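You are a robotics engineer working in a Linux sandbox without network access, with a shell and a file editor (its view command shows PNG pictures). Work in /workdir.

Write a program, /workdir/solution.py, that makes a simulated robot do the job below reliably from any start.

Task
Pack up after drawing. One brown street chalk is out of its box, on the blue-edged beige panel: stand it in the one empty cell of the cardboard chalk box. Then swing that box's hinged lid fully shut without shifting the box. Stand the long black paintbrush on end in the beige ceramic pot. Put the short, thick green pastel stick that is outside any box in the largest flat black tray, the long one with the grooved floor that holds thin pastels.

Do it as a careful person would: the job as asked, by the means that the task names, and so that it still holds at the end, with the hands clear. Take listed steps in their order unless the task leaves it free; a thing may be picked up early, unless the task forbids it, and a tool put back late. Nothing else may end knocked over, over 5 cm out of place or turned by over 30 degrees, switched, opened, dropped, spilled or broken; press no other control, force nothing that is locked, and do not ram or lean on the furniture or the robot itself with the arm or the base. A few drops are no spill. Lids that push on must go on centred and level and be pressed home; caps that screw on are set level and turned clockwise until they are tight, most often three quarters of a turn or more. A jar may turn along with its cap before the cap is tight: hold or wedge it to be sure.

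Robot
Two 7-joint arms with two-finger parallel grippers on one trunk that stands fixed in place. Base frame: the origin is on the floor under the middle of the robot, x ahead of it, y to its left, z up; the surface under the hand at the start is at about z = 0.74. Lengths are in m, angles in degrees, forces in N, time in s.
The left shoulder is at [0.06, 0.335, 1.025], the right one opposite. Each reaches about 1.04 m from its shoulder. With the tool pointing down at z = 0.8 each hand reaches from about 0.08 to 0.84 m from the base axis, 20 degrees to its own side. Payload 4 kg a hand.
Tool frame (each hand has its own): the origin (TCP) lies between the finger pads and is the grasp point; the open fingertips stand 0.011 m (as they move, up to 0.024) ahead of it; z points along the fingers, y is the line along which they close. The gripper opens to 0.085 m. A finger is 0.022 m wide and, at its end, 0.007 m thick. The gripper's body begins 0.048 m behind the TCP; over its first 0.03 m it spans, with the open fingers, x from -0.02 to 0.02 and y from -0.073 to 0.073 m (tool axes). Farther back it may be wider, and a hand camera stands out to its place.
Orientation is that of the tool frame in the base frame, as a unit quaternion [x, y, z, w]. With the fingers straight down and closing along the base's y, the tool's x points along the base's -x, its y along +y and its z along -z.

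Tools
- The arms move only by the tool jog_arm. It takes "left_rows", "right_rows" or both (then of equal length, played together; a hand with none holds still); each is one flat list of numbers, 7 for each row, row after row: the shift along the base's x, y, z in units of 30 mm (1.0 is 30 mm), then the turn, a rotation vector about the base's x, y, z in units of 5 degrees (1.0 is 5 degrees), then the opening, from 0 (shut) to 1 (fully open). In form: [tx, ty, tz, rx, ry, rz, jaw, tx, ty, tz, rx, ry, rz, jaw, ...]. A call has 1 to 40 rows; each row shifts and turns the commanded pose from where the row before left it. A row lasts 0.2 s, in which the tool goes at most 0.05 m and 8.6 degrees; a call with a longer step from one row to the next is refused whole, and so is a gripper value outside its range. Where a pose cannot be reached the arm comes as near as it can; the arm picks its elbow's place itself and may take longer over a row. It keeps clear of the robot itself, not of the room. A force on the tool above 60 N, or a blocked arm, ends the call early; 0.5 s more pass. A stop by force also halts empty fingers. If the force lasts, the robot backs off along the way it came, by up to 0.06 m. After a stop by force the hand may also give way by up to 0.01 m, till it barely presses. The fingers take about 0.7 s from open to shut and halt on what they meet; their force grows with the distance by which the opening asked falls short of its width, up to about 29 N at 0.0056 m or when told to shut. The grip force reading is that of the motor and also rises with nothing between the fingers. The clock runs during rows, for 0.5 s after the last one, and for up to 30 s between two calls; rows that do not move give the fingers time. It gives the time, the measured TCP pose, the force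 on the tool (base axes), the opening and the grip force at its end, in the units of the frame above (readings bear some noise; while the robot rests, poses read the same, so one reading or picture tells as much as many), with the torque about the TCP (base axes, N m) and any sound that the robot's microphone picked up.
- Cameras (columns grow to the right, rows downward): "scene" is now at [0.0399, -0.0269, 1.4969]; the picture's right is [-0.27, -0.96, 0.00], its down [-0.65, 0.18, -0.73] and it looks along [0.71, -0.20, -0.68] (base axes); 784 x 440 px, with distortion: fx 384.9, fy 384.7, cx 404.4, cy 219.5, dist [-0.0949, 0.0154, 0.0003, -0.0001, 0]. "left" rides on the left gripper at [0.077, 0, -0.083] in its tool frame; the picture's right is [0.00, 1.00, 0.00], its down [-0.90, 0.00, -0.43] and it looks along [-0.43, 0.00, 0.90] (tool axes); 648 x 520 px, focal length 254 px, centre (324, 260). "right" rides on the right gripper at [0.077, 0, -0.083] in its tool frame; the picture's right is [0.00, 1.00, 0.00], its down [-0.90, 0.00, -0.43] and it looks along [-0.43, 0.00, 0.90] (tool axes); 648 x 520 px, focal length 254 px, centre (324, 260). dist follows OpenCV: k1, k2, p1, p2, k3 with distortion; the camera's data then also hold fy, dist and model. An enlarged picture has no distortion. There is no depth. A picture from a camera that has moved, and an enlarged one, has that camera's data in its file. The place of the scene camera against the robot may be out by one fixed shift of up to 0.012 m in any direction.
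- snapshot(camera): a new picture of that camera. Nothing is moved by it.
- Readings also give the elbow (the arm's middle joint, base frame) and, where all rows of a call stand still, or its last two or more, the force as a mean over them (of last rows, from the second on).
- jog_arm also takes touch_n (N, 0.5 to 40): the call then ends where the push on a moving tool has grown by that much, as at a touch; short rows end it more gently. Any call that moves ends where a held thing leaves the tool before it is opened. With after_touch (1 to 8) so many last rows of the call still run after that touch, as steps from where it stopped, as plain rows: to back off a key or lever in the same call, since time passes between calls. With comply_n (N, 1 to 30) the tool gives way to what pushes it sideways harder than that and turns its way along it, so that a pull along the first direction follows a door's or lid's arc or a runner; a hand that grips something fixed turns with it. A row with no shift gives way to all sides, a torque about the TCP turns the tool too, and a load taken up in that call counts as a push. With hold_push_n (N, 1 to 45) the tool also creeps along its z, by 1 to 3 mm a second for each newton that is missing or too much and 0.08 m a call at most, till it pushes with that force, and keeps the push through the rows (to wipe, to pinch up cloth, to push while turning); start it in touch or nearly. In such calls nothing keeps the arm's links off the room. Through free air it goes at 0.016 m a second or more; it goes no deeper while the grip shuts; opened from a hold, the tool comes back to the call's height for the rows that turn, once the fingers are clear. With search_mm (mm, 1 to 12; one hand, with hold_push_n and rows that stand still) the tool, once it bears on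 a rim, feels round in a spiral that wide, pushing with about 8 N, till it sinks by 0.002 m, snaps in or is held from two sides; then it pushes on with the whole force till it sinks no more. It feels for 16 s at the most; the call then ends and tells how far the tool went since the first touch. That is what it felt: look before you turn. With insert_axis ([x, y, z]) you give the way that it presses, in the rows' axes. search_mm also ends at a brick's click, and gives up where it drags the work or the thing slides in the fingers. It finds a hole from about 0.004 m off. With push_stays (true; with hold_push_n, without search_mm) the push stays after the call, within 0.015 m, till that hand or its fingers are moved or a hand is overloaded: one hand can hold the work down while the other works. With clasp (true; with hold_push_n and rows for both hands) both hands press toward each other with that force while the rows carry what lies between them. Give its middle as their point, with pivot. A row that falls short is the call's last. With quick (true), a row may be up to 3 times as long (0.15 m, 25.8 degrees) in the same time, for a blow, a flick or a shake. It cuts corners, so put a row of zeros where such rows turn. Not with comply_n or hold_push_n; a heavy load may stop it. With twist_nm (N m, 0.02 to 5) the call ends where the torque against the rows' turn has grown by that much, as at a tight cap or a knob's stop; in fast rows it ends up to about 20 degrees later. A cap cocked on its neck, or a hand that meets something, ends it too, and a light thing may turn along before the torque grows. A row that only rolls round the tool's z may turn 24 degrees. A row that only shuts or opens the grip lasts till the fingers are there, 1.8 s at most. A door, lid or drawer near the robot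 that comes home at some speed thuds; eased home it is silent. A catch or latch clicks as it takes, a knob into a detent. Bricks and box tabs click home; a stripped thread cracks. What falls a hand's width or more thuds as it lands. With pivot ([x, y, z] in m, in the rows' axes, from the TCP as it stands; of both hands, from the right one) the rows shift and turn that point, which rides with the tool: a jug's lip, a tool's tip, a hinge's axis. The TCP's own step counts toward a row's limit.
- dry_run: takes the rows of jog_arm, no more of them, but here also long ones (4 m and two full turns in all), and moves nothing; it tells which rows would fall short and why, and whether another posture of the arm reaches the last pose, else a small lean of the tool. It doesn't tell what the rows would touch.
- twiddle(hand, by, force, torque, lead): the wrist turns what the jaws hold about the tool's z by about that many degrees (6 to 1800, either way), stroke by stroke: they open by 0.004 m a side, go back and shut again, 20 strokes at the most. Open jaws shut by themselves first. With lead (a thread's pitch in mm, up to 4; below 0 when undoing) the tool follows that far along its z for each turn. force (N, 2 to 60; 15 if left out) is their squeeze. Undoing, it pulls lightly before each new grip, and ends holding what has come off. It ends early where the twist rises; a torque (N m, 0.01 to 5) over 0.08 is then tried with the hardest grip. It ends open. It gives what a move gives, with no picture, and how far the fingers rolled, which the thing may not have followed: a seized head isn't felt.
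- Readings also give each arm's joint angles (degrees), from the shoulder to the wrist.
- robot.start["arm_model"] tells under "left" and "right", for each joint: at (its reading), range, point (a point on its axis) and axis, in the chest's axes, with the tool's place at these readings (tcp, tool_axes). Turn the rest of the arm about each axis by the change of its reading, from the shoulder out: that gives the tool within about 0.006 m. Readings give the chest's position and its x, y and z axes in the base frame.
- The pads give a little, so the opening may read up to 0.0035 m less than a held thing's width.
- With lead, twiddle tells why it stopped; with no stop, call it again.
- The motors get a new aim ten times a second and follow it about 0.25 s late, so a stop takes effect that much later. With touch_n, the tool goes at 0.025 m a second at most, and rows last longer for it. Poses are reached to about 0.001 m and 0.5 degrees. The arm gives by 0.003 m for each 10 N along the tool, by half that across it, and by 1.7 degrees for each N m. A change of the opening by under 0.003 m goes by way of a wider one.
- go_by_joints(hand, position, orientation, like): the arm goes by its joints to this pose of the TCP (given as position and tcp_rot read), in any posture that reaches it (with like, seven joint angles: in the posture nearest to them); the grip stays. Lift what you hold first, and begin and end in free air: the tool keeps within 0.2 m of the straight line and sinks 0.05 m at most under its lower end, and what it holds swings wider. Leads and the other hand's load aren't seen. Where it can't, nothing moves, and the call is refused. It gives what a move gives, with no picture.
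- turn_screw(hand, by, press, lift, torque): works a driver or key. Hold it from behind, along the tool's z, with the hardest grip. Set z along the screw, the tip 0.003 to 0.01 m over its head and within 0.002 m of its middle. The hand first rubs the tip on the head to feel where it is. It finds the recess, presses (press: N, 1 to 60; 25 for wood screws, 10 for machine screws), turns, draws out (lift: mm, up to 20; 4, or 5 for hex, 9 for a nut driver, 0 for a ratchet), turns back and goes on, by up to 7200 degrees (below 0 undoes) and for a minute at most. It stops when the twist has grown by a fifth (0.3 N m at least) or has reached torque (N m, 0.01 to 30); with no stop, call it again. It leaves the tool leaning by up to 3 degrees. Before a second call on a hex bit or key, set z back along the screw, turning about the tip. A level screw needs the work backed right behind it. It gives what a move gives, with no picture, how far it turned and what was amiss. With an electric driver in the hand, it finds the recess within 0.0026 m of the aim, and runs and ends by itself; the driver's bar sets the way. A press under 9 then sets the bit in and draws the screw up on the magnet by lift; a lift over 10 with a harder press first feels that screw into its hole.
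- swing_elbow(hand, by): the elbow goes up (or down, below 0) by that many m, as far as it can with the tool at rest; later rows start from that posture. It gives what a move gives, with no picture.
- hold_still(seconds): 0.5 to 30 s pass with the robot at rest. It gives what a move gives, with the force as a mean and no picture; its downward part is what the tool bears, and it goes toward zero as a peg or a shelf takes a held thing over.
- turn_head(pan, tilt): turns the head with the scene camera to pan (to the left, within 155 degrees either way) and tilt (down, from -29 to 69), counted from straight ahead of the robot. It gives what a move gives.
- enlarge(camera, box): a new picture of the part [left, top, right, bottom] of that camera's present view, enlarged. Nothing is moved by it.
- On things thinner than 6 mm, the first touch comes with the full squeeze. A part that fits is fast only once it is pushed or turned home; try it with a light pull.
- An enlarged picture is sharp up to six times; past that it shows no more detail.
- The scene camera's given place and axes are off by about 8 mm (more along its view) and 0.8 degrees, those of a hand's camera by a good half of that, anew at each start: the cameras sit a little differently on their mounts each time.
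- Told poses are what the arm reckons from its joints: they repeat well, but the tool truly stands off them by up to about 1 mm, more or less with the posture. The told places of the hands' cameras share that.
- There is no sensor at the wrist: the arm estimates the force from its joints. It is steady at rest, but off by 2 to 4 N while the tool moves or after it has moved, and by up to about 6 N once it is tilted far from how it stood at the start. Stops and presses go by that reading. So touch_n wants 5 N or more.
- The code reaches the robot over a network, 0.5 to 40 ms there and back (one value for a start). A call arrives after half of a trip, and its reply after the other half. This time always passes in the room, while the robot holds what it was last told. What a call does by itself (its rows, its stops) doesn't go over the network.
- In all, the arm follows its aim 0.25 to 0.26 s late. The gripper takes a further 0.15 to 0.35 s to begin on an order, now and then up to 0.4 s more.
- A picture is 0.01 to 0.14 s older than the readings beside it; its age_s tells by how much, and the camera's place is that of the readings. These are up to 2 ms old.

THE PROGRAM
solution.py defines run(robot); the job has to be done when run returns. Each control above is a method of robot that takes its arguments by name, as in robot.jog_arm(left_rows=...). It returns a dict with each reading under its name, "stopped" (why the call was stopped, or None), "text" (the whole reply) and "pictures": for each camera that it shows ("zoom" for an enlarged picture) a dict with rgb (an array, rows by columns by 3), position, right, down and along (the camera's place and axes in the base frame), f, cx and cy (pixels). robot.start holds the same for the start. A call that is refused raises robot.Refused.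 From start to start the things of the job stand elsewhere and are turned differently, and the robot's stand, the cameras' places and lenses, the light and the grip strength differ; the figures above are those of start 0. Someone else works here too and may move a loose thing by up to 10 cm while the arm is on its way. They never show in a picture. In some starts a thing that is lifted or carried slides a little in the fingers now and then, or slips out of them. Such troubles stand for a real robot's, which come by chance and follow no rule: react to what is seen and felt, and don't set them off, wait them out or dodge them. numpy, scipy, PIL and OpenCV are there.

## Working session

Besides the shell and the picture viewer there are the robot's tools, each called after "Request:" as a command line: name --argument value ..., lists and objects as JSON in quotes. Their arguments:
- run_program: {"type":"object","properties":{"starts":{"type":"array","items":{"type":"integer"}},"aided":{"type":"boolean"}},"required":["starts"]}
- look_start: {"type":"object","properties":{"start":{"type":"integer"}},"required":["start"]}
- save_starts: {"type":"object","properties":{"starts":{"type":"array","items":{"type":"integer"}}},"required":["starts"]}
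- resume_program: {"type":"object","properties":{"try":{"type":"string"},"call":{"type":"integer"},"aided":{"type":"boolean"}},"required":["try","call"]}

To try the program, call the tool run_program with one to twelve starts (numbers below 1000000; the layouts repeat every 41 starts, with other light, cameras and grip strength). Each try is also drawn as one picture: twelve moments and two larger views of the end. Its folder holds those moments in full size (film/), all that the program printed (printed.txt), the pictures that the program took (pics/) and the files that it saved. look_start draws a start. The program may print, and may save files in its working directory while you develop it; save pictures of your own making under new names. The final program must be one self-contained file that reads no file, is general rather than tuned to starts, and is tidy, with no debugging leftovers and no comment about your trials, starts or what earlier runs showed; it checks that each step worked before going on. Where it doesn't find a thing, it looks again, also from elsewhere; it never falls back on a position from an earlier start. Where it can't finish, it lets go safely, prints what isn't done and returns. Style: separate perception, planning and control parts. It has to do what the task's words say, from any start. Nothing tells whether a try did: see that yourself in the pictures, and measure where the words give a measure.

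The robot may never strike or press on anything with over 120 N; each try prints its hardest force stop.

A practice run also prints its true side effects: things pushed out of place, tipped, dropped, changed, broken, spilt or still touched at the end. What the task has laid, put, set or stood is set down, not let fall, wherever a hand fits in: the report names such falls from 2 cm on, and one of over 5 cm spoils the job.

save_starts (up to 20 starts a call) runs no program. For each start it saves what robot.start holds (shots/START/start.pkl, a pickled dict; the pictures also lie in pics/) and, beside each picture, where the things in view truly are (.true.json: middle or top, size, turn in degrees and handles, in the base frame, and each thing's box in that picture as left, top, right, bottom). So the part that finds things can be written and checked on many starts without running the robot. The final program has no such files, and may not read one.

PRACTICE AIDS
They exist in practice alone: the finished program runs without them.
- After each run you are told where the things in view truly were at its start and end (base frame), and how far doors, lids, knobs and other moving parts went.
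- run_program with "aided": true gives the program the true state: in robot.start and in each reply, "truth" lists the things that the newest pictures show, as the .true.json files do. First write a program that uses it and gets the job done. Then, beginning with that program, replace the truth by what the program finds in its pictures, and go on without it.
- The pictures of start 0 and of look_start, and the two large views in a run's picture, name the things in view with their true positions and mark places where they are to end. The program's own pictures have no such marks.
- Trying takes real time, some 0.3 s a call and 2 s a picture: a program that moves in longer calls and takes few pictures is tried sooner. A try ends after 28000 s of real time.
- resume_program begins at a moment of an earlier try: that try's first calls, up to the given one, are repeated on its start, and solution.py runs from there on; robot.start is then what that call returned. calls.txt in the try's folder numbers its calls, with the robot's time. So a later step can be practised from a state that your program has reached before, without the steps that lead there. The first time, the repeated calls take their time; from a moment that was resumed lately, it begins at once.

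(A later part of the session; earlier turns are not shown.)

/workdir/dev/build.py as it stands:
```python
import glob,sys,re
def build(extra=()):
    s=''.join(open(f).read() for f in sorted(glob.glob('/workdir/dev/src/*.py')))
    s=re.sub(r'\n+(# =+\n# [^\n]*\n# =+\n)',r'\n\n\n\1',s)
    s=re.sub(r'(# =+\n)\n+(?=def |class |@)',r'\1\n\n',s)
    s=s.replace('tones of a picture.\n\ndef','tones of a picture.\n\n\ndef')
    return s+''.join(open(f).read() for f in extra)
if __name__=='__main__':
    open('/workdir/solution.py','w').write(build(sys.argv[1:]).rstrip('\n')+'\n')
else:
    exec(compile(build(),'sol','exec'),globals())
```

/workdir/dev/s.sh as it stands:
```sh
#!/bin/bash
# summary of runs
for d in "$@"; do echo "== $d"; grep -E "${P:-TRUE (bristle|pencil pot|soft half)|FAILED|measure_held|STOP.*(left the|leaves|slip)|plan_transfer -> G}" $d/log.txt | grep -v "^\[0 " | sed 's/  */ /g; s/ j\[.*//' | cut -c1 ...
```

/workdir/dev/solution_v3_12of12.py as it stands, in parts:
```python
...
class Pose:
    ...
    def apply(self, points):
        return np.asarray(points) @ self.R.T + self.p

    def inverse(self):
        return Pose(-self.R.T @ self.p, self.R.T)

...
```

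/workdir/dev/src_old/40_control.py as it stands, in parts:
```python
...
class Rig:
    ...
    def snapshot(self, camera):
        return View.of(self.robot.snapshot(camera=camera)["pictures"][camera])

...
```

```bash
cd /workdir/dev; cat nudgetest.py; cat res_brush.py; cat spy.py; cat v.sh
```

```text
import sys; sys.path.insert(0,'/workdir/dev')
from plantest import *
LOW=[([.686,-.233],-135,.019,.007,.014),([.791,.033],-135,.019,.007,.014),([.659,-.037],-132,.075,.017,.007),([.835,-.040],-60,.031,.012,.011)]
def rect(P,c,yaw,hx,hy):
    l=(P-np.r_[c[:2],0])@turn(UP*yaw); return np.hypot(np.maximum(abs(l[:,0])-hx,0),np.maximum(abs(l[:,1])-hy,0))
def blocked(pose,opening,sh):
    half=opening/2; lead=fingertip_lead(2*half); f=block((-.011,.011),(half,half+.007),(lead-.02,lead),.003); P=pose.apply(np.vstack([f,f*[1,-1,1]]))
    return any(((rect(P,np.array(c)+sh[:2],y,a,b)==0)&(P[:,2]<DESK_Z+h-(.003 if opening else .007))).any() for c,y,a,b,h in LOW)
def gap(sc,r,sh):
    P=r.at(np.linspace(-.5,.5,45)*r.length); g={}
    g['bowl']=np.linalg.norm((P-sc.bowl)[:,:2],axis=1).min()-0.053
    g['pot']=np.linalg.norm((P-sc.pot)[:,:2],axis=1).min()-0.0365
    g['box']=rect(P,sc.box.pose.p,-135,.075,.058).min(); g['sharp']=rect(P,sc.sharpener,-135,.06,.046).min()
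    for i,(c,y,a,b,h) in enumerate(LOW): g[f'low{i}']=rect(P,np.array(c)+sh[:2],y,a,b).min()
    if min(g.values())<r.radius+.002: return None
    k=min(g,key=g.get); return k,g[k]-r.radius
def story(arm,other,sc,rod,grasps,goals,pl,sh):
    out=''; sc.snags=()
    for _ in range(12):
        rt=Router(arm,Relief(sc.box,sc.columns())); t=plan_transfer(rt,sc,rod,grasps,goals,pl); what='direct'
        if t is None:
            rests=desk_rests(sc,rt,rod,min(grasps,key=lambda g:g.cost))
            relay=partial(plan_relay,rests=rests)
            for sl,plan,c in itertools.product((False,True),(plan_rake,relay) if len(sc.snags)>1 else (relay,plan_rake),(arm,other)):
                t=plan(Router(c,rt.relief,sl),sc,rod)
                if t: break
            if t is None: return out+'NONE'
            what=('relay' if plan is relay else 'RAKE')+('' if c is arm else '-other')+('-slack' if sl else '')
        if isinstance(t,Rake):
            pose,op=t.low,0; st=(fingertips(pose,0).mean(0)-rod.centre)@rod.axis
            out+=f"{what}(sk{wrapped(heading_of(pose.R[:,2])-heading_of(-t.stroke)):.0f},d{angle_between(pose.R[:,2],UP)-90:.0f},s{st:.3f},to{heading_of(t.stroke):.0f}/{np.linalg.norm(t.stroke)*1000:.0f})"
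        else:
            g=t.grasp; pose,op=g.pose(rod),g.opening(rod); out+=f"{what}({g.skew},{g.dip},{int(g.camera_up)},{g.station:.3f})"
        if blocked(pose,op,sh): out+='x '; sc.snags+=(fingertips(pose,op),)*2
        elif isinstance(t,Rake):
            if any(blocked(pose.moved(t.stroke*k),0,sh) for k in(.3,.6,1)): out+='SWEEP'
            rod=replace(rod,centre=rod.centre+t.stroke-0.004*unit(t.stroke)); sc.snags=(); out+=' ' if gap(sc,rod,sh) else 'PUSHES '
        else: return out
    return out+'STUCK'
if __name__=='__main__':
  what=sys.argv[1]; seed=int(sys.argv[2]); N=int(sys.argv[3]); tight=float(sys.argv[4]); rng=np.random.default_rng(seed); tot=0; n=0
  while n<N:
    s=int(rng.integers(41)) if n or seed else 37; L,R,sc,rods,st=world(s); r=rods[what]; sh=sc.bowl-[0.799,-0.156,0.8]; sc.box.lid_angle=0
    for _ in range(5):
        q=replace(r,centre=r.centre+rng.uniform(0.04,0.1)*level(rng.uniform(0,360)),axis=level(heading_of(r.axis)+rng.uniform(-15,15)))
        if not seed and n<2: q=BRUSH.lying(*(([.735,-.128],-123),([.7145,-.1496],-120.6))[n],DESK_Z)
        g=gap(sc,q,sh)
        if g is None: continue
        tot+=1
        if g[1]>tight: continue
        n+=1; ah=heading_of(sc.pot-R.shoulder); t0=time.time()
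        if what=='brush': o=story(R,L,sc,q,brush_grasps(),lambda g,r:brush_over_pot(sc.pot,g.held(r),ah),0.11,sh)
        else:
            sc.brush_top=sc.pot+0.05*level(ah); o=story(R,L,sc,q,fetching_grasps(q),partial(lay_down_poses,targets=tray_rests(sc.tray_spot)),0,sh)
        print(s,(q.centre-sh)[:2].round(3),round(heading_of(q.axis)),g[0],round(g[1]*1000),o,f'{time.time()-t0:.0f}s',flush=True)
  print('of',tot)

_run=run
def run(robot):
    robot.hold_still(seconds=0.5)
    rs=[robot.snapshot(camera=c) for c in('scene','left','right')]
    robot.start['pictures']={k:v for r in rs for k,v in r['pictures'].items()}
    def part(self):
        self.scene.box=Box(Pose(np.array([0.6505,0.1275,0])+SH,turn(UP*-135)),0,(1,0))
        self.attempt("look round", self.look_round)
        self.achieve("stand the brush in the pot", self.stand_brush, self.eyes.brush_is_in_pot)
    Job.run=part
    _run(robot)
SH=np.zeros(3)


# ---- development logging ----
import pickle, time, functools, traceback
np.set_printoptions(suppress=True, precision=4, linewidth=220)
class Spy:
    def __init__(s, robot):
        s._r=robot; s.n=0; s.calls=0; s.T={}; s.now={}; s.sh=None; s.tag='start'; s.state=robot.start; s.f=open('log.txt','w'); s.depth=0; s.last={}
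        s.note(robot.start,'all')
    def __getattr__(s,name):
        f=getattr(s._r,name)
        if name in('start','Refused'): return f
        def g(**kw):
            s.calls+=1; r=f(**kw)
            if name in('snapshot','enlarge'): s.note(r,kw['camera'])
            else:
                s.state=r
                if r['stopped']: s.log('STOP',r['stopped'][:110])
                if 'thud' in r['text'] or 'click' in r['text']: s.log('SOUND',[l for l in r['text'].split('\n') if 'thud' in l or 'click' in l])
            return r
        return g
    def log(s,*a): print(f"[{s.state['t']:.0f} c{s.calls} p{s.n}]",' '*s.depth,*a,file=s.f,flush=True)
    def note(s,r,cam):
        T=r.get('truth',[]); now={}
        for t in T:
            if s.sh is None and t['name']=='chalk box lid': s.sh=(np.array(t['pivot'])-[0.691,0.0865,0.816])*[1,1,0]
        for t in T:
            n=t['name']; c=np.array(t.get('centre',t.get('top'))); sh=np.zeros(3) if s.sh is None else s.sh
            if n=='street chalk' and t['tilt']>80 and c[2]<0.783 and np.linalg.norm((c-sh)[:2]-[0.641,0.178])>0.012 and np.linalg.norm((c-sh)[:2]-[0.65,0.127])<0.09: continue
            if n=='soft half stick' and min(np.linalg.norm((c-sh)[:2]-q) for q in([0.686,-0.233],[0.791,0.033]))<0.012: continue
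            now.setdefault(n,t)
        s.T.update(now); s.now=now
        for n,t in now.items():
            v=(t.get('centre',t.get('top')),t.get('yaw'),t.get('tilt'),t.get('now'))
            if v!=s.last.get(n):
                s.last[n]=v; extra=''
                for side in('left','right'):
                    P=Pose(np.array(s.state[side+'_position']),Rotation.from_quat(s.state[side+'_tcp_rot']).as_matrix())
                    if np.linalg.norm(P.p-v[0])<0.08: extra=f"tool{(P.inverse().apply(v[0])*1000).round(1)} dip{angle_between(P.R[:,2],UP)-90:.1f} w{s.state[side+'_width']}"
                s.log('TRUE',n,*[x for x in v if x is not None],extra)
        for k,p in r['pictures'].items():
            p=dict(p); p['png']=cv2.imencode('.png',p.pop('rgb')[...,::-1],[cv2.IMWRITE_PNG_COMPRESSION,1])[1]
            name=f"{s.n:02d}_{s.tag}_{cam if cam!='all' else k}{'Z' if k=='zoom' else ''}"; s.n+=1
            c=CAMS.get(cam)
            pickle.dump(dict(pic=p,now=now,T=dict(s.T),sh=s.sh,fix=c and (c.fix.p,c.fix.R),desk=c and c.desk,state={k:v for k,v in s.state.items() if k not in('pictures','truth','text')}),open(name+'.pkl','wb'))
CAMS={}
def brief(x):
    if isinstance(x,Rod) and x.length>0.2 and abs(x.centre[2])<0.2: return f"Held({x.centre} pitch{np.degrees(np.arcsin(-x.axis[2])):.1f} yaw{np.degrees(x.axis[1]):.1f})"
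    if isinstance(x,Rod): return f"Rod({x.centre} h{heading_of(x.axis):.1f} t{x.tilt:.1f})"
    if isinstance(x,Box): return f"Box({x.pose.p[:2]} h{heading_of(x.back):.2f} lid{x.lid_angle} {x.empty_cell})"
    if isinstance(x,Transfer): g=x.grasp; return f"Grasp({g.skew},{g.dip},{g.camera_up},{g.station:.3f}) j{x.entry_joints.round()} goal{x.goal.p}"
    if isinstance(x,View): return 'V'
    if isinstance(x,Rake): return f"Rake({x.low.p} h{heading_of(x.low.R[:,2]):.0f} d{angle_between(x.low.R[:,2],UP)-90:.0f} to{heading_of(x.stroke):.0f})"
    if isinstance(x,Pose): return f"P{x.p}"
    if isinstance(x,Arm): return x.side
    if isinstance(x,(tuple,list)): return '('+', '.join(map(brief,x[:6]))+')'
    if isinstance(x,(float,np.floating)): return f"{x:.3f}"
    return str(x)
def run(robot):
    spy=Spy(robot); G=globals()
    def wrap(f,name,tag):
        def g(*a,**k):
            old=spy.tag
            if tag: spy.tag=name
            spy.depth+=1; t0=time.process_time()
            try: r=f(*a,**k)
            except Failed as e: spy.log(name,'FAILED',e); raise
            finally: spy.depth-=1; spy.tag=old
            dt=time.process_time()-t0
            spy.log(name,'->',brief(r),f'cpu{dt:.0f}' if dt>3 else ''); return r
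        return g
    for n in 'seek_box seek_pot pot_near seek_rod seek_tray_spot'.split(): G[n]=wrap(G[n],n,True)
    for n in 'fit_box fit_chalk fit_camera_to_fingers measure_lying measure_lid empty_cells black_in_pot measure_held_brush plan_transfer plan_rake find_tray_spot'.split(): G[n]=wrap(G[n],n,False)
    for c,ns in((Eyes,'survey calibrate inspect_box chalk_at_box box_is_full lid_is_shut measure_pot brush_at_pot brush_is_in_pot stick_is_in_tray'),(Job,'look_at_rod straddle insert_chalk stand_chalk shut_lid stand_brush put_stick'),(Mover,"pick_up lower set_down rake")):
        for n in ns.split(): setattr(c,n,wrap(getattr(c,n),n,True))
    follow=Arm.follow
    def fol(self,poses,touch=None):
        poses=list(poses); r=follow(self,poses,touch)
        if touch: spy.log('guarded',r,'miss',((self.pose.p-poses[-1].p)*1000).round(1),'at',self.pose.p,'w',self.width)
        return r
    Arm.follow=fol
    job=Job(spy); CAMS.update({c.name:c for c in(job.eyes.head,*job.eyes.hands.values())})
    try: job.run()
    except Exception: traceback.print_exc(); print(traceback.format_exc()[-1200:])
    spy.log('END',{k:v for k,v in vars(job.scene).items() if k not in('clutter','box')})
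    print('robot time',spy.state['t'],'calls',spy.calls,'pictures',spy.n)
#!/bin/bash
grep -v "measure_lying\|TRUE \(hard\|square\|blunt\|pencil t\|fixa\|large\|shav\|elec\|chalk\|slot\|sanded\)\|pot_near\|seek_pot\|survey\|black_in\|brush_is_in\|measure_pot\|calibrate\|STOP.*as much as" $1/log.txt | sed 's/  */ /g; s/ j\[.*//' | cut -c1-140
```

```bash
cd /workdir/dev; export OMP_NUM_THREADS=1 OPENBLAS_NUM_THREADS=1; (timeout 500 python3 nudgetest.py brush 0 22 0.03 > /tmp/n1.txt 2>&1 &  timeout 500 python3 nudgetest.py stick 3 30 0.03 > /tmp/n2.txt 2>&1; wait); cut -c1-200 /tmp/n1.txt /tmp/n2.txt
```

```text
37 [ 0.735 -0.128] -123 low0 3 RAKE(sk0,d50,s0.074,to147/59) relay(180,60,1,0.015) 6s
28 [ 0.678 -0.114] -121 sharp 12 relay(180,60,1,0.000) 2s
28 [ 0.717 -0.131] -134 bowl 17 relay(0,90,0,0.060) 2s
1 [ 0.717 -0.062] -138 low1 7 direct(180,70,0,0.025) 3s
26 [ 0.698 -0.138] -135 sharp 5 relay(0,70,0,0.075) 2s
14 [ 0.733 -0.134] -130 bowl 6 relay(0,90,0,0.075) 2s
14 [ 0.705 -0.029] -131 low2 5 direct(180,70,0,0.025)x direct(180,70,0,0.035)x direct(180,70,0,0.050)x direct(180,60,0,0.017)x RAKE(sk-0,d80,s0.017,to-41/29)PUSHES direct(180,76,0,0.025) 6s
14 [ 0.596 -0.152] -137 low2 12 relay(0,80,1,0.000) 8s
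32 [ 0.737 -0.075] -125 low1 7 RAKE(sk0,d60,s0.025,to145/29)PUSHES relay(180,70,1,-0.075) 4s
7 [ 0.745 -0.031] -145 low1 10 direct(180,70,0,0.025) 1s
7 [ 0.709 -0.132] -128 sharp 18 relay(0,90,0,0.060) 2s
30 [ 0.752 -0.05 ] -130 low1 9 relay(180,70,1,-0.060)x RAKE(sk0,d60,s0.025,to140/29)PUSHES direct(180,76,0,0.025) 9s
20 [ 0.7   -0.137] -136 sharp 7 relay(180,80,1,0.030) 2s
20 [ 0.737 -0.102] -124 low3 8 RAKE(sk0,d50,s0.091,to146/49) direct(180,60,0,0.017) 3s
9 [ 0.741 -0.058] -135 low3 14 relay(180,50,1,0.075) 2s
26 [ 0.752 -0.081] -126 low3 5 RAKE(sk0,d60,s-0.058,to144/49)PUSHES relay(180,80,1,-0.075) 6s
17 [ 0.623 -0.134] -143 low2 19 relay(0,80,1,0.000) 2s
17 [ 0.76  -0.051] -126 low1 8 relay(180,60,1,-0.060)x RAKE(sk0,d60,s0.008,to144/39)PUSHES direct(180,76,0,0.017) 6s
8 [ 0.656 -0.144] -136 sharp 19 relay(0,90,0,0.015) 2s
8 [ 0.629 -0.118] -147 low2 10 direct(180,76,0,0.017) 1s
6 [ 0.602 -0.145] -133 low2 8 relay(0,80,1,0.000) 3s
29 [ 0.751 -0.058] -136 low3 6 relay(180,60,0,-0.075)x RAKE(sk0,d60,s0.025,to134/29)PUSHES direct(180,76,0,0.025) 4s
29 [ 0.728 -0.117] -142 low3 5 relay(180,80,1,0.060) 2s
of 24
7 [ 0.604 -0.113] -53 low2 7 direct(90,70,1,0.000) 2s
27 [ 0.612 -0.001] -6 low2 19 direct(90,70,1,0.000) 2s
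27 [0.524 0.082] -4 box 27 direct(0,70,1,0.000) 2s
27 [ 0.556 -0.058] 6 low2 26 direct(0,70,1,0.000) 3s
2 [ 0.57  -0.101] -75 low2 24 direct(0,70,1,0.000) 2s
4 [0.588 0.03 ] -159 box 14 direct(180,70,1,0.000) 2s
16 [ 0.593 -0.026] -66 low2 15 direct(180,70,1,0.000) 2s
39 [0.544 0.09 ] 136 box 19 direct(270,70,1,0.000) 2s
39 [ 0.605 -0.003] 153 low2 20 direct(270,70,1,0.000) 2s
6 [ 0.58 -0.11] -141 low2 6 direct(180,70,1,0.000) 3s
6 [ 0.583 -0.209] -143 sharp 21 direct(74,70,1,0.000) 2s
6 [ 0.559 -0.104] -139 low2 18 direct(180,70,1,0.000) 4s
5 [ 0.596 -0.035] -116 low2 19 direct(180,70,1,0.000) 2s
5 [ 0.579 -0.091] -112 low2 5 direct(180,60,1,0.000) 2s
28 [ 0.581 -0.18 ] 121 sharp 25 direct(180,70,0,0.000) 4s
28 [ 0.67  -0.128] 131 low2 26 direct(180,70,1,0.000) 1s
28 [ 0.566 -0.035] 137 low2 27 direct(0,70,1,0.000) 2s
27 [ 0.578 -0.062] -7 low2 3 direct(0,70,1,0.000) 3s
31 [0.574 0.062] -81 box 7 relay-slack(110,70,1,0.000) 6s
24 [0.565 0.051] 17 box 16 direct(0,70,1,0.000) 3s
24 [0.551 0.173] 18 box 29 direct(0,40,1,0.000) 13s
6 [ 0.575 -0.072] -152 low2 8 direct(180,70,1,0.000) 2s
11 [ 0.572 -0.027] 137 low2 28 direct(0,70,1,0.000) 2s
11 [0.549 0.107] 127 box 4 NONE 107s
5 [0.582 0.03 ] -95 box 21 direct(180,60,1,0.000) 1s
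5 [ 0.6   -0.013] -106 low2 28 direct(180,70,1,0.000) 1s
1 [0.607 0.216] 69 box 21 relay-other(262,70,1,0.000) 5s
10 [ 0.572 -0.067] -114 low2 21 direct(0,70,1,0.000) 2s
40 [ 0.551 -0.09 ] 159 low2 25 direct(0,70,1,0.000) 2s
25 [0.658 0.021] -91 box 3 direct(210,70,1,0.000) 1s
of 255
```

```bash
cd /workdir/runs; ls | tail -30; ls 051_start367; sed -n 112,135p 051_start367/calls.txt | cut -c1-160; cat 051_start367/printed.txt | head -30
```

```text
049_start317
050_start324
050_start325
050_start326
050_start327
050_start328
050_start329
050_start330
050_start331
050_start332
050_start333
050_start334
050_start335
051_start336
051_start337
051_start338
051_start339
051_start340
051_start349
051_start358
051_start366
051_start367
051_start377
051_start383
051_start394
052_start367
053_start367
054_start367
055_start367
056_start367
calls.txt
film
film.png
pics
printed.txt
solution.py
112 255.0 s jog_arm
113 256.0 s hold_still
114 256.1 s snapshot
115 258.4 s jog_arm
116 259.5 s hold_still
117 259.5 s snapshot
118 264.6 s jog_arm
119 274.8 s go_by_joints
120 274.8 s snapshot
121 275.9 s enlarge
122 276.0 s snapshot
123 276.3 s enlarge
124 276.5 s snapshot
125 280.8 s enlarge
126 281.9 s enlarge
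127 285.6 s jog_arm
128 289.1 s go_by_joints
129 290.4 s jog_arm
130 291.4 s hold_still
131 291.5 s enlarge
132 291.6 s enlarge
133 295.0 s jog_arm
134 297.1 s jog_arm
135 300.3 s go_by_joints
stand the brush in the pot: the brush is no longer where it was seen
put the green stick in the tray: neither hand can take the stick where it lies
put the green stick in the tray: neither hand can take the stick where it lies
put the green stick in the tray: neither hand can take the stick where it lies
put the green stick in the tray: neither hand can take the stick where it lies
put the green stick in the tray: neither hand can take the stick where it lies
Not done: put the green stick in the tray
```

```bash
cd /workdir/dev; python3 build.py spy.py res_brush.py; python3 -c "import ast;ast.parse(open('/workdir/solution.py').read())"; cat res_steps.py
```

```text
def run(robot):
    robot.hold_still(seconds=0.5)
    rs=[robot.snapshot(camera=c) for c in('scene','left','right')]
    robot.start['pictures']={k:v for r in rs for k,v in r['pictures'].items()}
    job=Job(robot); arm=job.rig.arms[1]; arm.jaw=0.0
    def truth(tag):
        for c in('right','scene'):
            for t in robot.snapshot(camera=c).get('truth',[]):
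                if t['name']=='bristle brush':
                    print(tag,arm.pose.p,t['centre'],t['yaw'],t['tilt'],'tipz',round(t['centre'][2]-0.11*np.sin(np.radians(t['tilt'])),4),arm.width,job.rig.readings['right_grip_force']); return
    truth('start'); job.rig.wait(2); truth('wait')
    for k in range(6):
        arm.line(arm.pose.raised(0.03)); truth('up')
    job.rig.wait(3); truth('wait')
```

Request:
resume_program --try "051_start367" --call 119 --aided true

```text
start 367: the program ran to its end; ended at 534 s after 132 calls; force stops 0; side effects: none; picture: runs/057_start367/film.png
truly, at the start (base frame, m): street chalk middle [0.969, 0.212, 0.761], turned -135.0 degrees; empty cell of the chalk box top [0.641, 0.178, 0.743], turned -135.0 degrees; chalk box lid middle [0.7, 0.078, 0.875], turned to 101.0 degrees (shut 0.0, open 112.0); bristle brush middle [0.659, -0.12, 0.746], turned -142.0 degrees; pencil pot middle [0.989, -0.248, 0.788], turned 4.0 degrees; soft half stick middle [0.581, 0.029, 0.747], turned 138.0 degrees; slotted pastel tray top [0.938, -0.541, 0.752], turned -135.0 degrees; electric pencil sharpener middle [0.601, -0.297, 0.801], turned -135.0 degrees; street chalk middle [0.579, 0.116, 0.778], turned -149.0 degrees; street chalk middle [0.6, 0.137, 0.778], turned -149.0 degrees; street chalk middle [0.621, 0.157, 0.778], turned -149.0 degrees; street chalk middle [0.599, 0.096, 0.778], turned -149.0 degrees; street chalk middle [0.62, 0.117, 0.778], turned -149.0 degrees; street chalk middle [0.641, 0.137, 0.778], turned -149.0 degrees; street chalk middle [0.619, 0.076, 0.778], turned -149.0 degrees; street chalk middle [0.64, 0.097, 0.779], turned -149.0 degrees
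truly, at the end (base frame, m): chalk box lid middle [0.649, 0.13, 0.816], turned to -0.0 degrees (shut 0.0, open 112.0); bristle brush middle [1.018, -0.254, 0.853], turned 6.0 degrees; pencil pot middle [0.989, -0.248, 0.788], turned 4.0 degrees; soft half stick middle [0.581, 0.029, 0.747], turned 138.0 degrees; slotted pastel tray top [0.938, -0.541, 0.752], turned -135.0 degrees
truly, parts that move: chalk box lid turns from 0 (shut) to 112 (open) degrees: 101 at the start, -0 to 101.1 on the way, -0 at the end; fixative spray trigger turns from 0 (shut) to 20 (open) degrees: -0 at the start, -0 to -0 on the way, -0 at the end
stand the brush in the pot: stopped in row 1 (right hand): the held thing left the tool; the commanded pose is now the measured one
stand the brush in the pot: stopped in row 8 (right hand): the held thing left the tool; the commanded pose is now the measured one
robot time 532.5 calls 128 pictures 49
```

```bash
cd /workdir/runs; ../dev/v.sh 057_start367 | head -130
```

```text
[274 c0 p0] TRUE street chalk [0.639, 0.178, 0.778] -69.0 90 
[274 c0 p0] TRUE empty cell of the chalk box [0.641, 0.179, 0.743] -135.0 
[274 c0 p0] TRUE bristle brush [0.729, -0.113, 0.746] -141.0 0 
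[274 c0 p0] TRUE pencil pot [0.989, -0.248, 0.788] 4.0 0 
[274 c0 p0] TRUE soft half stick [0.581, 0.029, 0.747] 138.0 0 
[276 c8 p10] seek_rod -> Rod([ 0.7133 -0.1113 0.746 ] h-138.1 t0.0) cpu6
[293 c13 p10] TRUE sanding paddle [0.659, -0.037, 0.743] -132.0 0 
[293 c13 p10] TRUE water bowl [0.799, -0.155, 0.771] -135.0 0 
[293 c13 p10] TRUE eraser [0.873, -0.046, 0.746] -65.0 0 
[293 c13 p11] fit_camera_to_fingers -> (V, 0.879) 
[303 c19 p13] plan_transfer -> None 
[303 c19 p13] plan_transfer -> Grasp(180,90,True,0.075)
[315 c25 p14] look_at_rod -> Rod([ 0.7269 -0.1169 0.746 ] h-140.6 t0.0) 
[315 c25 p14] plan_transfer -> None 
[315 c25 p14] plan_transfer -> None 
[315 c25 p14] plan_transfer -> None 
[315 c25 p14] plan_rake -> Rake([ 0.6813 -0.1722 0.7665] h-21 d50 to129) 
[334 c30 p14] guarded False miss [ 1.3 -0.9 0.4] at [ 0.6826 -0.1731 0.7669] w 0.0
[338 c31 p14] guarded False miss [-0.1 -0.2 0.3] at [ 0.6451 -0.1277 0.7672] w 0.0
[341 c33 p14] rake -> None 
[348 c36 p14] TRUE bristle brush [0.728, -0.106, 0.745] -173.0 144 
[348 c39 p18] seek_rod -> Rod([ 0.7337 -0.1142 0.746 ] h-171.9 t0.0) cpu6
[348 c39 p18] plan_transfer -> Grasp(180,70,False,0.050)
[371 c44 p19] look_at_rod -> Rod([ 0.7281 -0.1073 0.746 ] h-173.7 t0.0) 
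[374 c47 p20] look_at_rod -> Rod([ 0.7305 -0.1073 0.746 ] h-173.7 t0.0) 
[378 c48 p20] guarded False miss [ 0.9 -0.2 -0.5] at [ 0.6768 -0.1134 0.7658] w 0.0381
[379 c50 p21] straddle -> True 
[383 c52 p21] pick_up -> None 
[384 c53 p21] STOP stopped in row 1 (right hand): the held thing left the tool; the commanded pose is now the measured one
[384 c53 p21] stand_brush FAILED stopped in row 1 (right hand): the held thing left the tool; the commanded pose is now the measured one
[398 c57 p21] TRUE bristle brush [0.727, -0.092, 0.745] -170.0 108 
[398 c63 p28] seek_rod -> Rod([ 0.7355 -0.1005 0.746 ] h-170.6 t0.0) cpu6
[414 c69 p30] plan_transfer -> Grasp(180,70,False,0.050)
[430 c75 p31] look_at_rod -> Rod([ 0.7299 -0.0936 0.746 ] h-172.5 t0.0) 
[434 c78 p32] look_at_rod -> Rod([ 0.7311 -0.0935 0.746 ] h-172.5 t0.0) 
[437 c79 p32] guarded False miss [ 0.3 0.4 -0.4] at [ 0.677 -0.1003 0.7659] w 0.0381
[438 c81 p33] straddle -> True 
[442 c83 p33] pick_up -> None 
[444 c84 p33] STOP stopped in row 8 (right hand): the held thing left the tool; the commanded pose is now the measured one
[444 c84 p33] stand_brush FAILED stopped in row 8 (right hand): the held thing left the tool; the commanded pose is now the measured one
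[457 c88 p33] TRUE bristle brush [0.735, -0.082, 0.745] -170.0 90 
[457 c94 p40] seek_rod -> Rod([ 0.7383 -0.0905 0.746 ] h-170.6 t0.0) cpu6
[473 c100 p42] plan_transfer -> Grasp(180,70,False,0.050)
[488 c106 p43] look_at_rod -> Rod([ 0.7384 -0.0836 0.746 ] h-172.5 t0.0) 
[492 c109 p44] look_at_rod -> Rod([ 0.7373 -0.0835 0.746 ] h-172.5 t0.0) 
[495 c110 p44] guarded False miss [-0.5 0.1 -0.7] at [ 0.6824 -0.0906 0.7656] w 0.0384
[496 c112 p45] straddle -> True 
[500 c114 p45] pick_up -> None 
[512 c118 p45] TRUE bristle brush [1.0, -0.251, 0.964] 24.0 87 tool[-44.6 -0.3 38.7] dip25.1 w0.0087
[512 c118 p46] measure_held_brush -> Held([-0.0445 0.0001 0.0391] pitch20.7 yaw-0.1) 
[512 c119 p47] brush_at_pot -> True 
[518 c121 p47] guarded False miss [-0.2 -0.5 -1. ] at [ 1.0002 -0.2513 0.9187] w 0.0087
[521 c122 p47] guarded True miss [ 0.7 -0.2 6.8] at [ 1.0011 -0.251 0.9105] w 0.0087
[521 c122 p47] lower -> None 
[524 c124 p47] stand_brush -> None cpu12
[532 c127 p47] TRUE bristle brush [1.018, -0.254, 0.853] 6.0 88 
[532 c128 p49] END {'pot': array([ 0.992, -0.252, 0.835]), 'bowl': array([ 0.8 , -0.16, 0.8 ]), 'sharpener': array([ 0.6105, -0.3024, 0.862 
```

View /workdir/runs/057_start367/film.png

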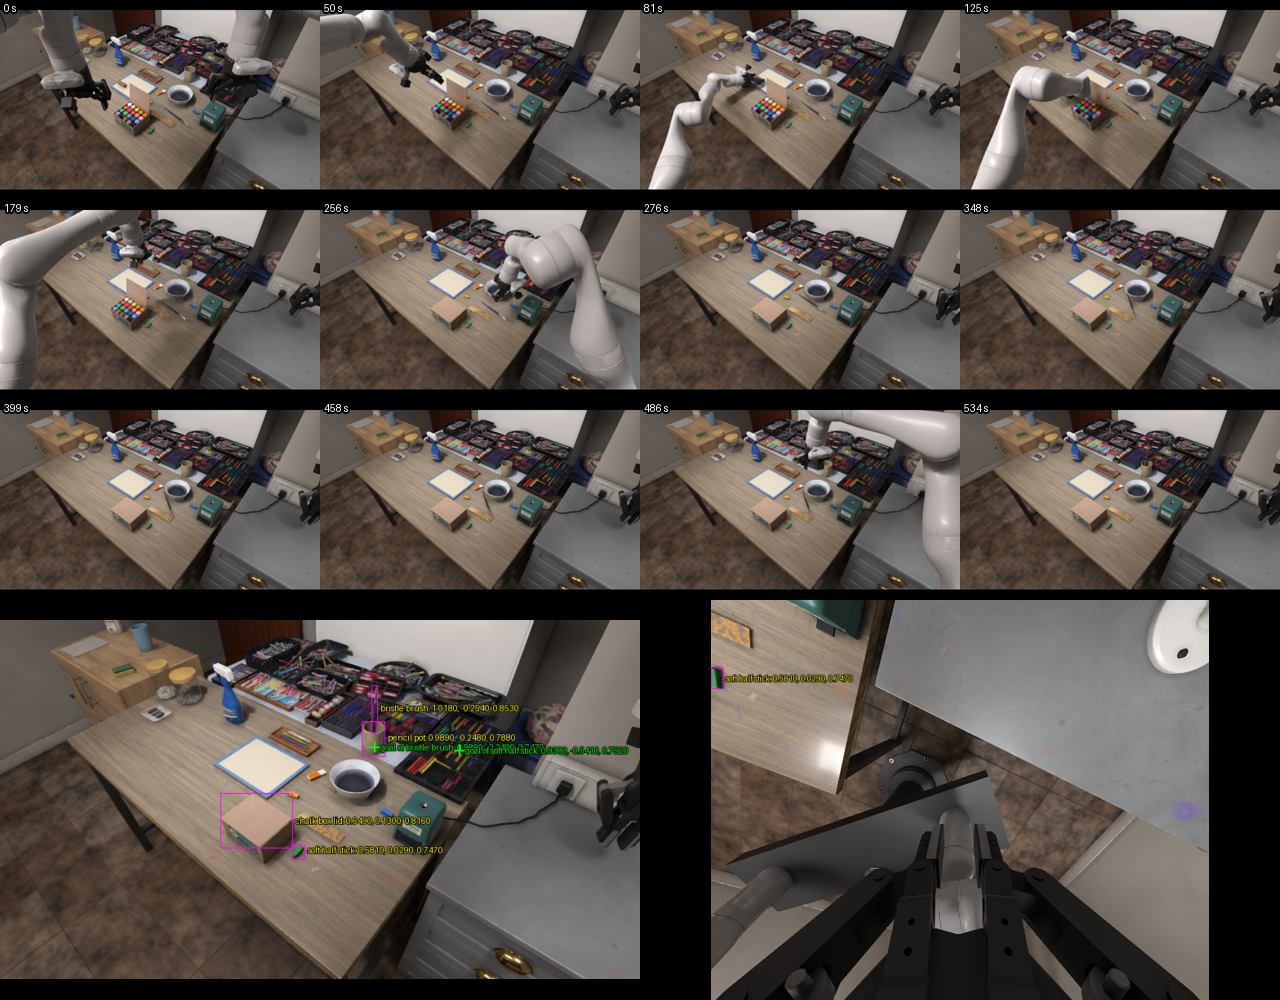

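```bash
cd /workdir/runs; sed -n 168,182p 057_start367/calls.txt; sed -n 200,212p 057_start367/calls.txt; ls 057_start367 | head -70 | tr '\n' ' '; cd ../dev; grep -n "BRUSH" src/00_head.py src/23_rods.py | head -20; python3 pk.py 2 640 ../runs/057_start367/19_* ../runs/057_start367/20_* ../runs/057_start367/32_* ../runs/057_start367/44_*
```

```text
168 373.3 s jog_arm
169 374.4 s hold_still
170 374.4 s snapshot
171 377.7 s jog_arm
172 378.7 s hold_still
173 378.8 s snapshot
174 381.8 s jog_arm
175 383.2 s jog_arm
176 384.0 s jog_arm
177 385.9 s jog_arm
178 388.4 s jog_arm
179 397.5 s go_by_joints
180 397.5 s snapshot
181 398.5 s enlarge
182 398.6 s snapshot
200 433.8 s hold_still
201 433.9 s snapshot
202 436.9 s jog_arm
203 437.9 s hold_still
204 438.0 s snapshot
205 440.9 s jog_arm
206 442.3 s jog_arm
207 444.4 s jog_arm
208 446.1 s jog_arm
209 447.2 s jog_arm
210 456.8 s go_by_joints
211 456.8 s snapshot
212 457.9 s enlarge
00_start_scene.pkl 01_start_left.pkl 02_start_right.pkl 03_start_scene.pkl 04_survey_scene.pkl 05_seek_pot_scene.pkl 06_pot_near_sceneZ.pkl 07_seek_rod_scene.pkl 08_seek_rod_sceneZ.pkl 09_seek_rod_sceneZ.pkl 10_calibrate_right.pkl 11_pot_near_rightZ.pkl 12_pot_near_sceneZ.pkl 13_look_at_rod_right.pkl 14_survey_scene.pkl 15_seek_rod_scene.pkl 16_seek_rod_sceneZ.pkl 17_seek_rod_sceneZ.pkl 18_look_at_rod_right.pkl 19_look_at_rod_right.pkl 20_straddle_right.pkl 21_survey_scene.pkl 22_brush_is_in_pot_sceneZ.pkl 23_seek_pot_scene.pkl 24_pot_near_sceneZ.pkl 25_seek_rod_scene.pkl 26_seek_rod_sceneZ.pkl 27_seek_rod_sceneZ.pkl 28_pot_near_rightZ.pkl 29_pot_near_sceneZ.pkl 30_look_at_rod_right.pkl 31_look_at_rod_right.pkl 32_straddle_right.pkl 33_survey_scene.pkl 34_brush_is_in_pot_sceneZ.pkl 35_seek_pot_scene.pkl 36_pot_near_sceneZ.pkl 37_seek_rod_scene.pkl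 38_seek_rod_sceneZ.pkl 39_seek_rod_sceneZ.pkl 40_pot_near_rightZ.pkl 41_pot_near_sceneZ.pkl 42_look_at_rod_right.pkl 43_look_at_rod_right.pkl 44_straddle_right.pkl 45_brush_at_pot_rightZ.pkl 46_pot_near_sceneZ.pkl 47_survey_scene.pkl 48_brush_is_in_pot_sceneZ.pkl calls.txt film film.png log.txt pics printed.txt solution.py src/00_head.py:26:BRUSH_LENGTH, BRUSH_RADIUS = 0.22, 0.006
src/00_head.py:27:BRUSH_FOOT = -0.106     # where its handle is seen to end, from its middle
src/00_head.py:28:BRUSH_BELLY = 0.025     # where it is thickest
src/23_rods.py:65:    colours = view.flat(grid, floor + BRUSH_RADIUS - 0.001)
src/23_rods.py:94:BRUSH = Kind("brush", BRUSH_LENGTH, BRUSH_RADIUS, brush_layers, 0.2)
src/23_rods.py:110:    if kind is BRUSH:
src/23_rods.py:121:    ends = (replace(BRUSH, layers=lambda *place, end=end: [brush_layers(*place)[end]], least_score=0.35)
src/23_rods.py:131:    millimetre = 0.001 / view.pixel_size(tool.apply(held.at(BRUSH_FOOT)))
src/23_rods.py:143:        line = held.at(BRUSH_FOOT + stations) + np.outer(side * (0.0011 + 0.037 * stations), [0, 1, 0])
```

View /tmp/m.png

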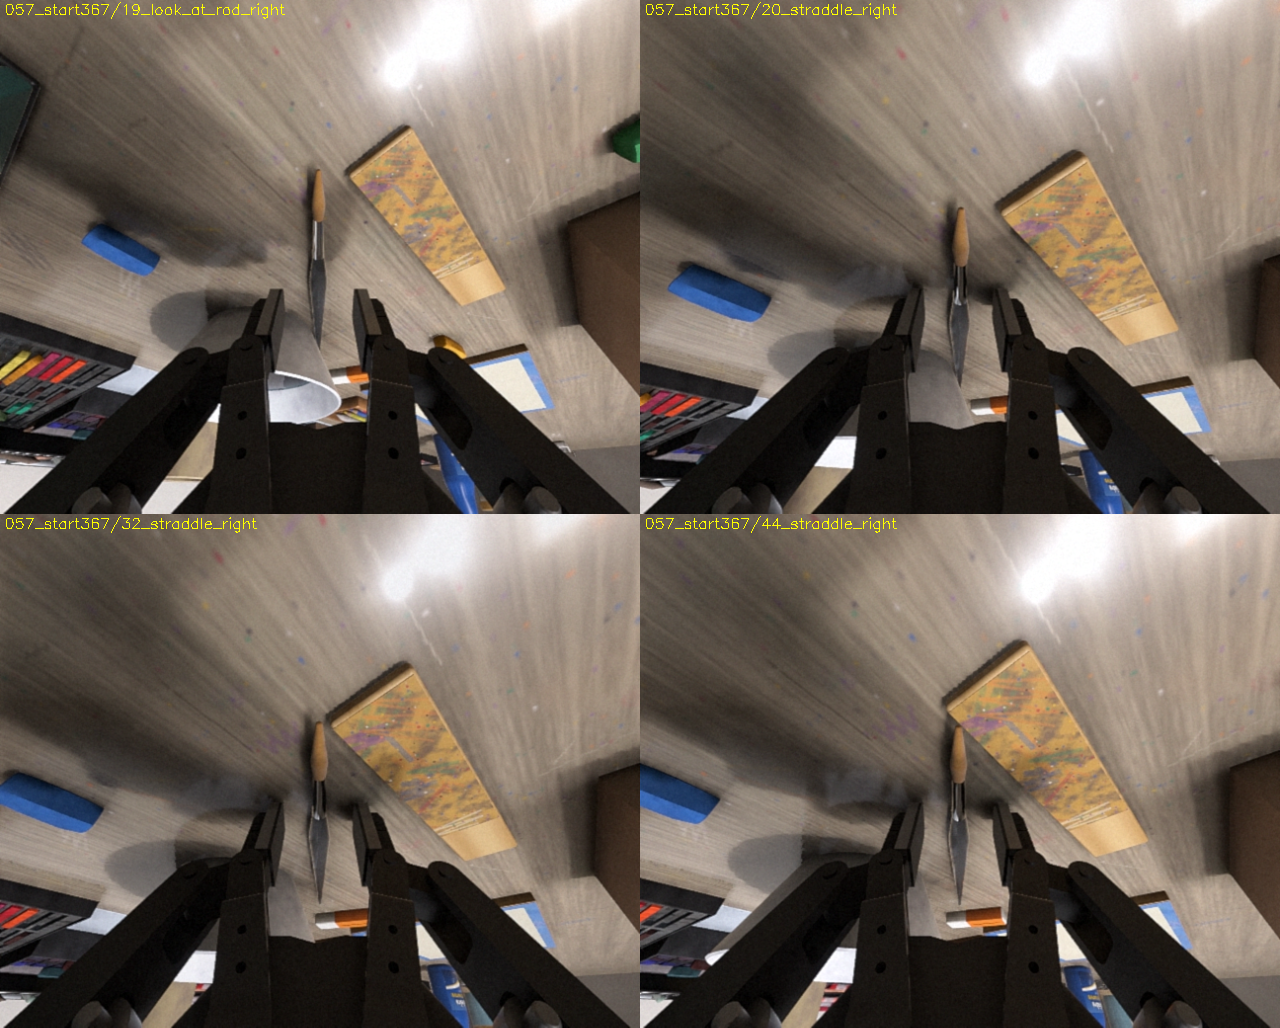

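```bash
cd /workdir/dev; cat src/25_scene.py; sed -n 1,48p src/00_head.py; cat > res_once.py <<'EOF'

def run(robot):
    job_rig=robot.start
    def truth(tag):
        r=robot.snapshot(camera='right')
        for t in r.get('truth',[]):
            if t['name']=='bristle brush':
                P=Pose(np.array(S['right_position']),Rotation.from_quat(S['right_tcp_rot']).as_matrix())
                print(tag,P.p.round(4),t['centre'],t['yaw'],t['tilt'],(P.inverse().apply(t['centre'])*1000).round(1),S['right_width'],S['right_grip_force'],S['right_ft_force'],S['stopped']); return
    S=robot.hold_still(seconds=0.5)
    truth('start')
    for k in range(4):
        S=robot.hold_still(seconds=0.5); truth('wait')
EOF
python3 build.py res_once.py
```

```text
def near_rod(points, rod):
    """Which of the points stand over a lying rod or over the strip of desk that it may hide."""
    along = np.clip((points - rod.centre) @ rod.axis, -rod.length / 2, rod.length / 2)
    return np.linalg.norm((points - rod.at(along))[..., :2], axis=-1) < rod.radius + 0.012


@dataclass
class Scene:
    """What has been seen of the desk so far."""
    clutter: np.ndarray = None      # the cells of the desk grid that aren't seen to be bare
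    box: Box = None
    pot: np.ndarray = None
    bowl: np.ndarray = None
    sharpener: np.ndarray = None
    tray_spot: TraySpot = None
    brush_top: np.ndarray = None    # the middle of what stands out of the pot
    snags: tuple = ()               # where the two fingertips were each time something stopped them

    def columns(self):
        """Upright things as (place, radius, top)."""
        known = [(self.pot, POT_RADIUS, POT_RIM_Z), (self.bowl, BOWL_RADIUS, BOWL_RIM_Z + 0.002),
                 (self.sharpener, SHARPENER_RADIUS + 0.008, SHARPENER_TOP_Z), (self.brush_top, 0.05, POT_FLOOR_Z + 0.2)]
        return [column for column in known if column[0] is not None]

    def spots_to_shun(self):
        """Where a thing that slips from the fingers would be lost, as (place, radius)."""
        return [] if self.bowl is None else [(self.bowl, BOWL_RADIUS + 0.004)]

    def bowl_gap(self, points):
        """How near the points come to the bowl, whose wall flares out towards its rim."""
        if self.bowl is None:
            return np.inf
        wall = np.interp(points[:, 2], (DESK_Z, BOWL_RIM_Z), (BOWL_FOOT_RADIUS, BOWL_RADIUS))
        return np.maximum(np.linalg.norm((points - self.bowl)[:, :2], axis=1) - wall, points[:, 2] - BOWL_RIM_Z).min()

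    def clutter_under(self, points, rod):
        """The share of the points that stand over something other than the bare desk and the rod on it."""
        if not len(points) or rod.foot_z > DESK_Z + 0.004:
            return 0.0
        return float((self.clutter[DESK_GRID.index(points)] & ~near_rod(points, rod)).mean())

    def snagged(self, tips):
        """Whether the fingertips have been stopped more than once on their way down to about these places."""
        gaps = (np.linalg.norm((tips[:, None] - snag)[..., :2], axis=-1).min(1).max() for snag in self.snags)
        return sum(gap < 0.01 for gap in gaps) > 1

"""Pack up after drawing: chalk into its box, lid shut, brush into the pot, green pastel into the tray.

The parts of this file, in order: measures, geometry, perception (pictures to places), planning
(places to arm paths), control (paths to robot calls) and the task's steps.
Lengths are in metres and angles in degrees; places are in the robot's base frame.
"""
import itertools
from dataclasses import dataclass, replace
from functools import partial

import cv2
import numpy as np
from scipy import ndimage
from scipy.spatial.transform import Rotation

# ======================================================================================
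# Measures of the things and of the hand
# ======================================================================================

DESK_Z = 0.74
PANEL_Z = 0.749
WORK_AREA = (0.25, 1.25, -0.75, 0.60)       # x from, x to, y from, y to

CHALK_LENGTH, CHALK_RADIUS, CHALK_BEVEL = 0.0707, 0.0125, 0.0008
STICK_LENGTH, STICK_RADIUS = 0.038, 0.007
BRUSH_LENGTH, BRUSH_RADIUS = 0.22, 0.006
BRUSH_FOOT = -0.106     # where its handle is seen to end, from its middle
BRUSH_BELLY = 0.025     # where it is thickest

BOX_WIDTH, BOX_DEPTH, BOX_WALL = 0.15, 0.116, 0.002
BOX_COLUMNS, BOX_ROWS = 5, 4
CELL_PITCH, DIVIDER_THICKNESS = (0.0293, 0.0282), 0.0013
BOX_FLOOR_Z, DIVIDER_Z, CHALK_TOP_Z, BOX_RIM_Z = 0.743, 0.8029, 0.8132, 0.815
HINGE_Z, LID_LENGTH = 0.816, 0.119

POT_RADIUS, POT_BORE = 0.0365, 0.032
POT_FLOOR_Z, POT_RIM_Z = 0.745, 0.835

BOWL_FOOT_RADIUS, BOWL_RADIUS, BOWL_RIM_Z = 0.053, 0.076, 0.80
SHARPENER_RADIUS, SHARPENER_TOP_Z = 0.062, 0.862
TRAY_FLOOR_Z = 0.752

FULL_OPENING = 0.085
PAD_HALF_WIDTH, PAD_THICKNESS = 0.011, 0.007
PALM_EDGE = np.array([0.02, 0.0, -0.055])      # hides from the hand's camera what lies beyond it

UP = np.array([0.0, 0.0, 1.0])
```

Request:
resume_program --try "057_start367" --call 175 --aided true

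```text
start 367: the program ran to its end; ended at 389 s after 10 calls; force stops 0; side effects: brush is still touched; picture: runs/058_start367/film.png
truly, at the start (base frame, m): street chalk middle [0.969, 0.212, 0.761], turned -135.0 degrees; empty cell of the chalk box top [0.641, 0.178, 0.743], turned -135.0 degrees; chalk box lid middle [0.7, 0.078, 0.875], turned to 101.0 degrees (shut 0.0, open 112.0); bristle brush middle [0.659, -0.12, 0.746], turned -142.0 degrees; pencil pot middle [0.989, -0.248, 0.788], turned 4.0 degrees; soft half stick middle [0.581, 0.029, 0.747], turned 138.0 degrees; slotted pastel tray top [0.938, -0.541, 0.752], turned -135.0 degrees; electric pencil sharpener middle [0.601, -0.297, 0.801], turned -135.0 degrees; street chalk middle [0.579, 0.116, 0.778], turned -149.0 degrees; street chalk middle [0.6, 0.137, 0.778], turned -149.0 degrees; street chalk middle [0.621, 0.157, 0.778], turned -149.0 degrees; street chalk middle [0.599, 0.096, 0.778], turned -149.0 degrees; street chalk middle [0.62, 0.117, 0.778], turned -149.0 degrees; street chalk middle [0.641, 0.137, 0.778], turned -149.0 degrees; street chalk middle [0.619, 0.076, 0.778], turned -149.0 degrees; street chalk middle [0.64, 0.097, 0.779], turned -149.0 degrees
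truly, at the end (base frame, m): chalk box lid middle [0.649, 0.13, 0.816], turned to -0.0 degrees (shut 0.0, open 112.0); bristle brush middle [0.722, -0.076, 0.779], turned -172.0 degrees; soft half stick middle [0.581, 0.029, 0.747], turned 138.0 degrees; slotted pastel tray top [0.938, -0.541, 0.752], turned -135.0 degrees; sanding paddle middle [0.659, -0.037, 0.743], turned -132.0 degrees; street chalk middle [0.639, 0.057, 0.778], turned -173.0 degrees; water bowl middle [0.799, -0.155, 0.771], turned -135.0 degrees; soft half stick middle [0.686, -0.233, 0.747], turned -135.0 degrees; street chalk middle [0.659, 0.077, 0.778], turned -173.0 degrees; soft half stick middle [0.791, 0.033, 0.747], turned -125.0 degrees; eraser middle [0.873, -0.046, 0.746], turned -65.0 degrees; chalk box middle [0.65, 0.128, 0.777], turned -135.0 degrees; shavings tray middle [0.592, -0.288, 0.765], turned -135.0 degrees; electric pencil sharpener middle [0.601, -0.297, 0.801], turned -135.0 degrees; sanded pastel panel middle [0.947, 0.135, 0.744], turned -135.0 degrees; hard pastel middle [0.883, -0.372, 0.751], turned -45.0 degrees
truly, parts that move: chalk box lid turns from 0 (shut) to 112 (open) degrees: 101 at the start, -0 to 101 on the way, -0 at the end
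start [ 0.671  -0.0835  0.8011] [0.722, -0.076, 0.779] -172.0 144 [-40.7   1.8  38.5] 0.0092 32.4 [0.5, -1.2, -1.3] None
wait [ 0.671  -0.0835  0.8011] [0.722, -0.076, 0.779] -172.0 144 [-40.7   1.8  38.5] 0.0092 31.3 [-0.1, -0.9, -1.3] None
wait [ 0.671  -0.0835  0.8011] [0.722, -0.076, 0.779] -172.0 144 [-40.7   1.8  38.5] 0.0092 31.7 [0.1, -0.7, -1.4] None
wait [ 0.671  -0.0835  0.8011] [0.722, -0.076, 0.779] -172.0 144 [-40.7   1.8  38.5] 0.0092 31.9 [0.5, -1.0, -0.8] None
wait [ 0.671  -0.0835  0.8011] [0.722, -0.076, 0.779] -172.0 144 [-40.7   1.8  38.5] 0.0092 31.8 [0.2, -1.0, -0.6] None
```

```bash
cd /workdir/dev; python3 build.py; cd /workdir; awk 'length>120' solution.py | wc -l; grep -n -i "spy\|pickle\|open(\|truth\|start [0-9]\|trial\|earlier run\|TODO\|debug" solution.py; python3 -m pyflakes solution.py 2>&1 | head; python3 - <<'EOF'
import ast,re
s=open('/workdir/solution.py').read(); t=ast.parse(s)
names=set()
for n in ast.walk(t):
    if isinstance(n,(ast.FunctionDef,ast.ClassDef)): names.add(n.name)
for n in t.body:
    if isinstance(n,ast.Assign):
        for x in ast.walk(n.targets[0]):
            if isinstance(x,ast.Name): names.add(x.id)
print([n for n in names if len(re.findall(r'\b'+n+r'\b',s))<2])
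print(len(s.splitlines()))
EOF
cp solution.py dev/solution_v5.py
```

```text
0
python3.13: No module named pyflakes
['__matmul__']
2379
```

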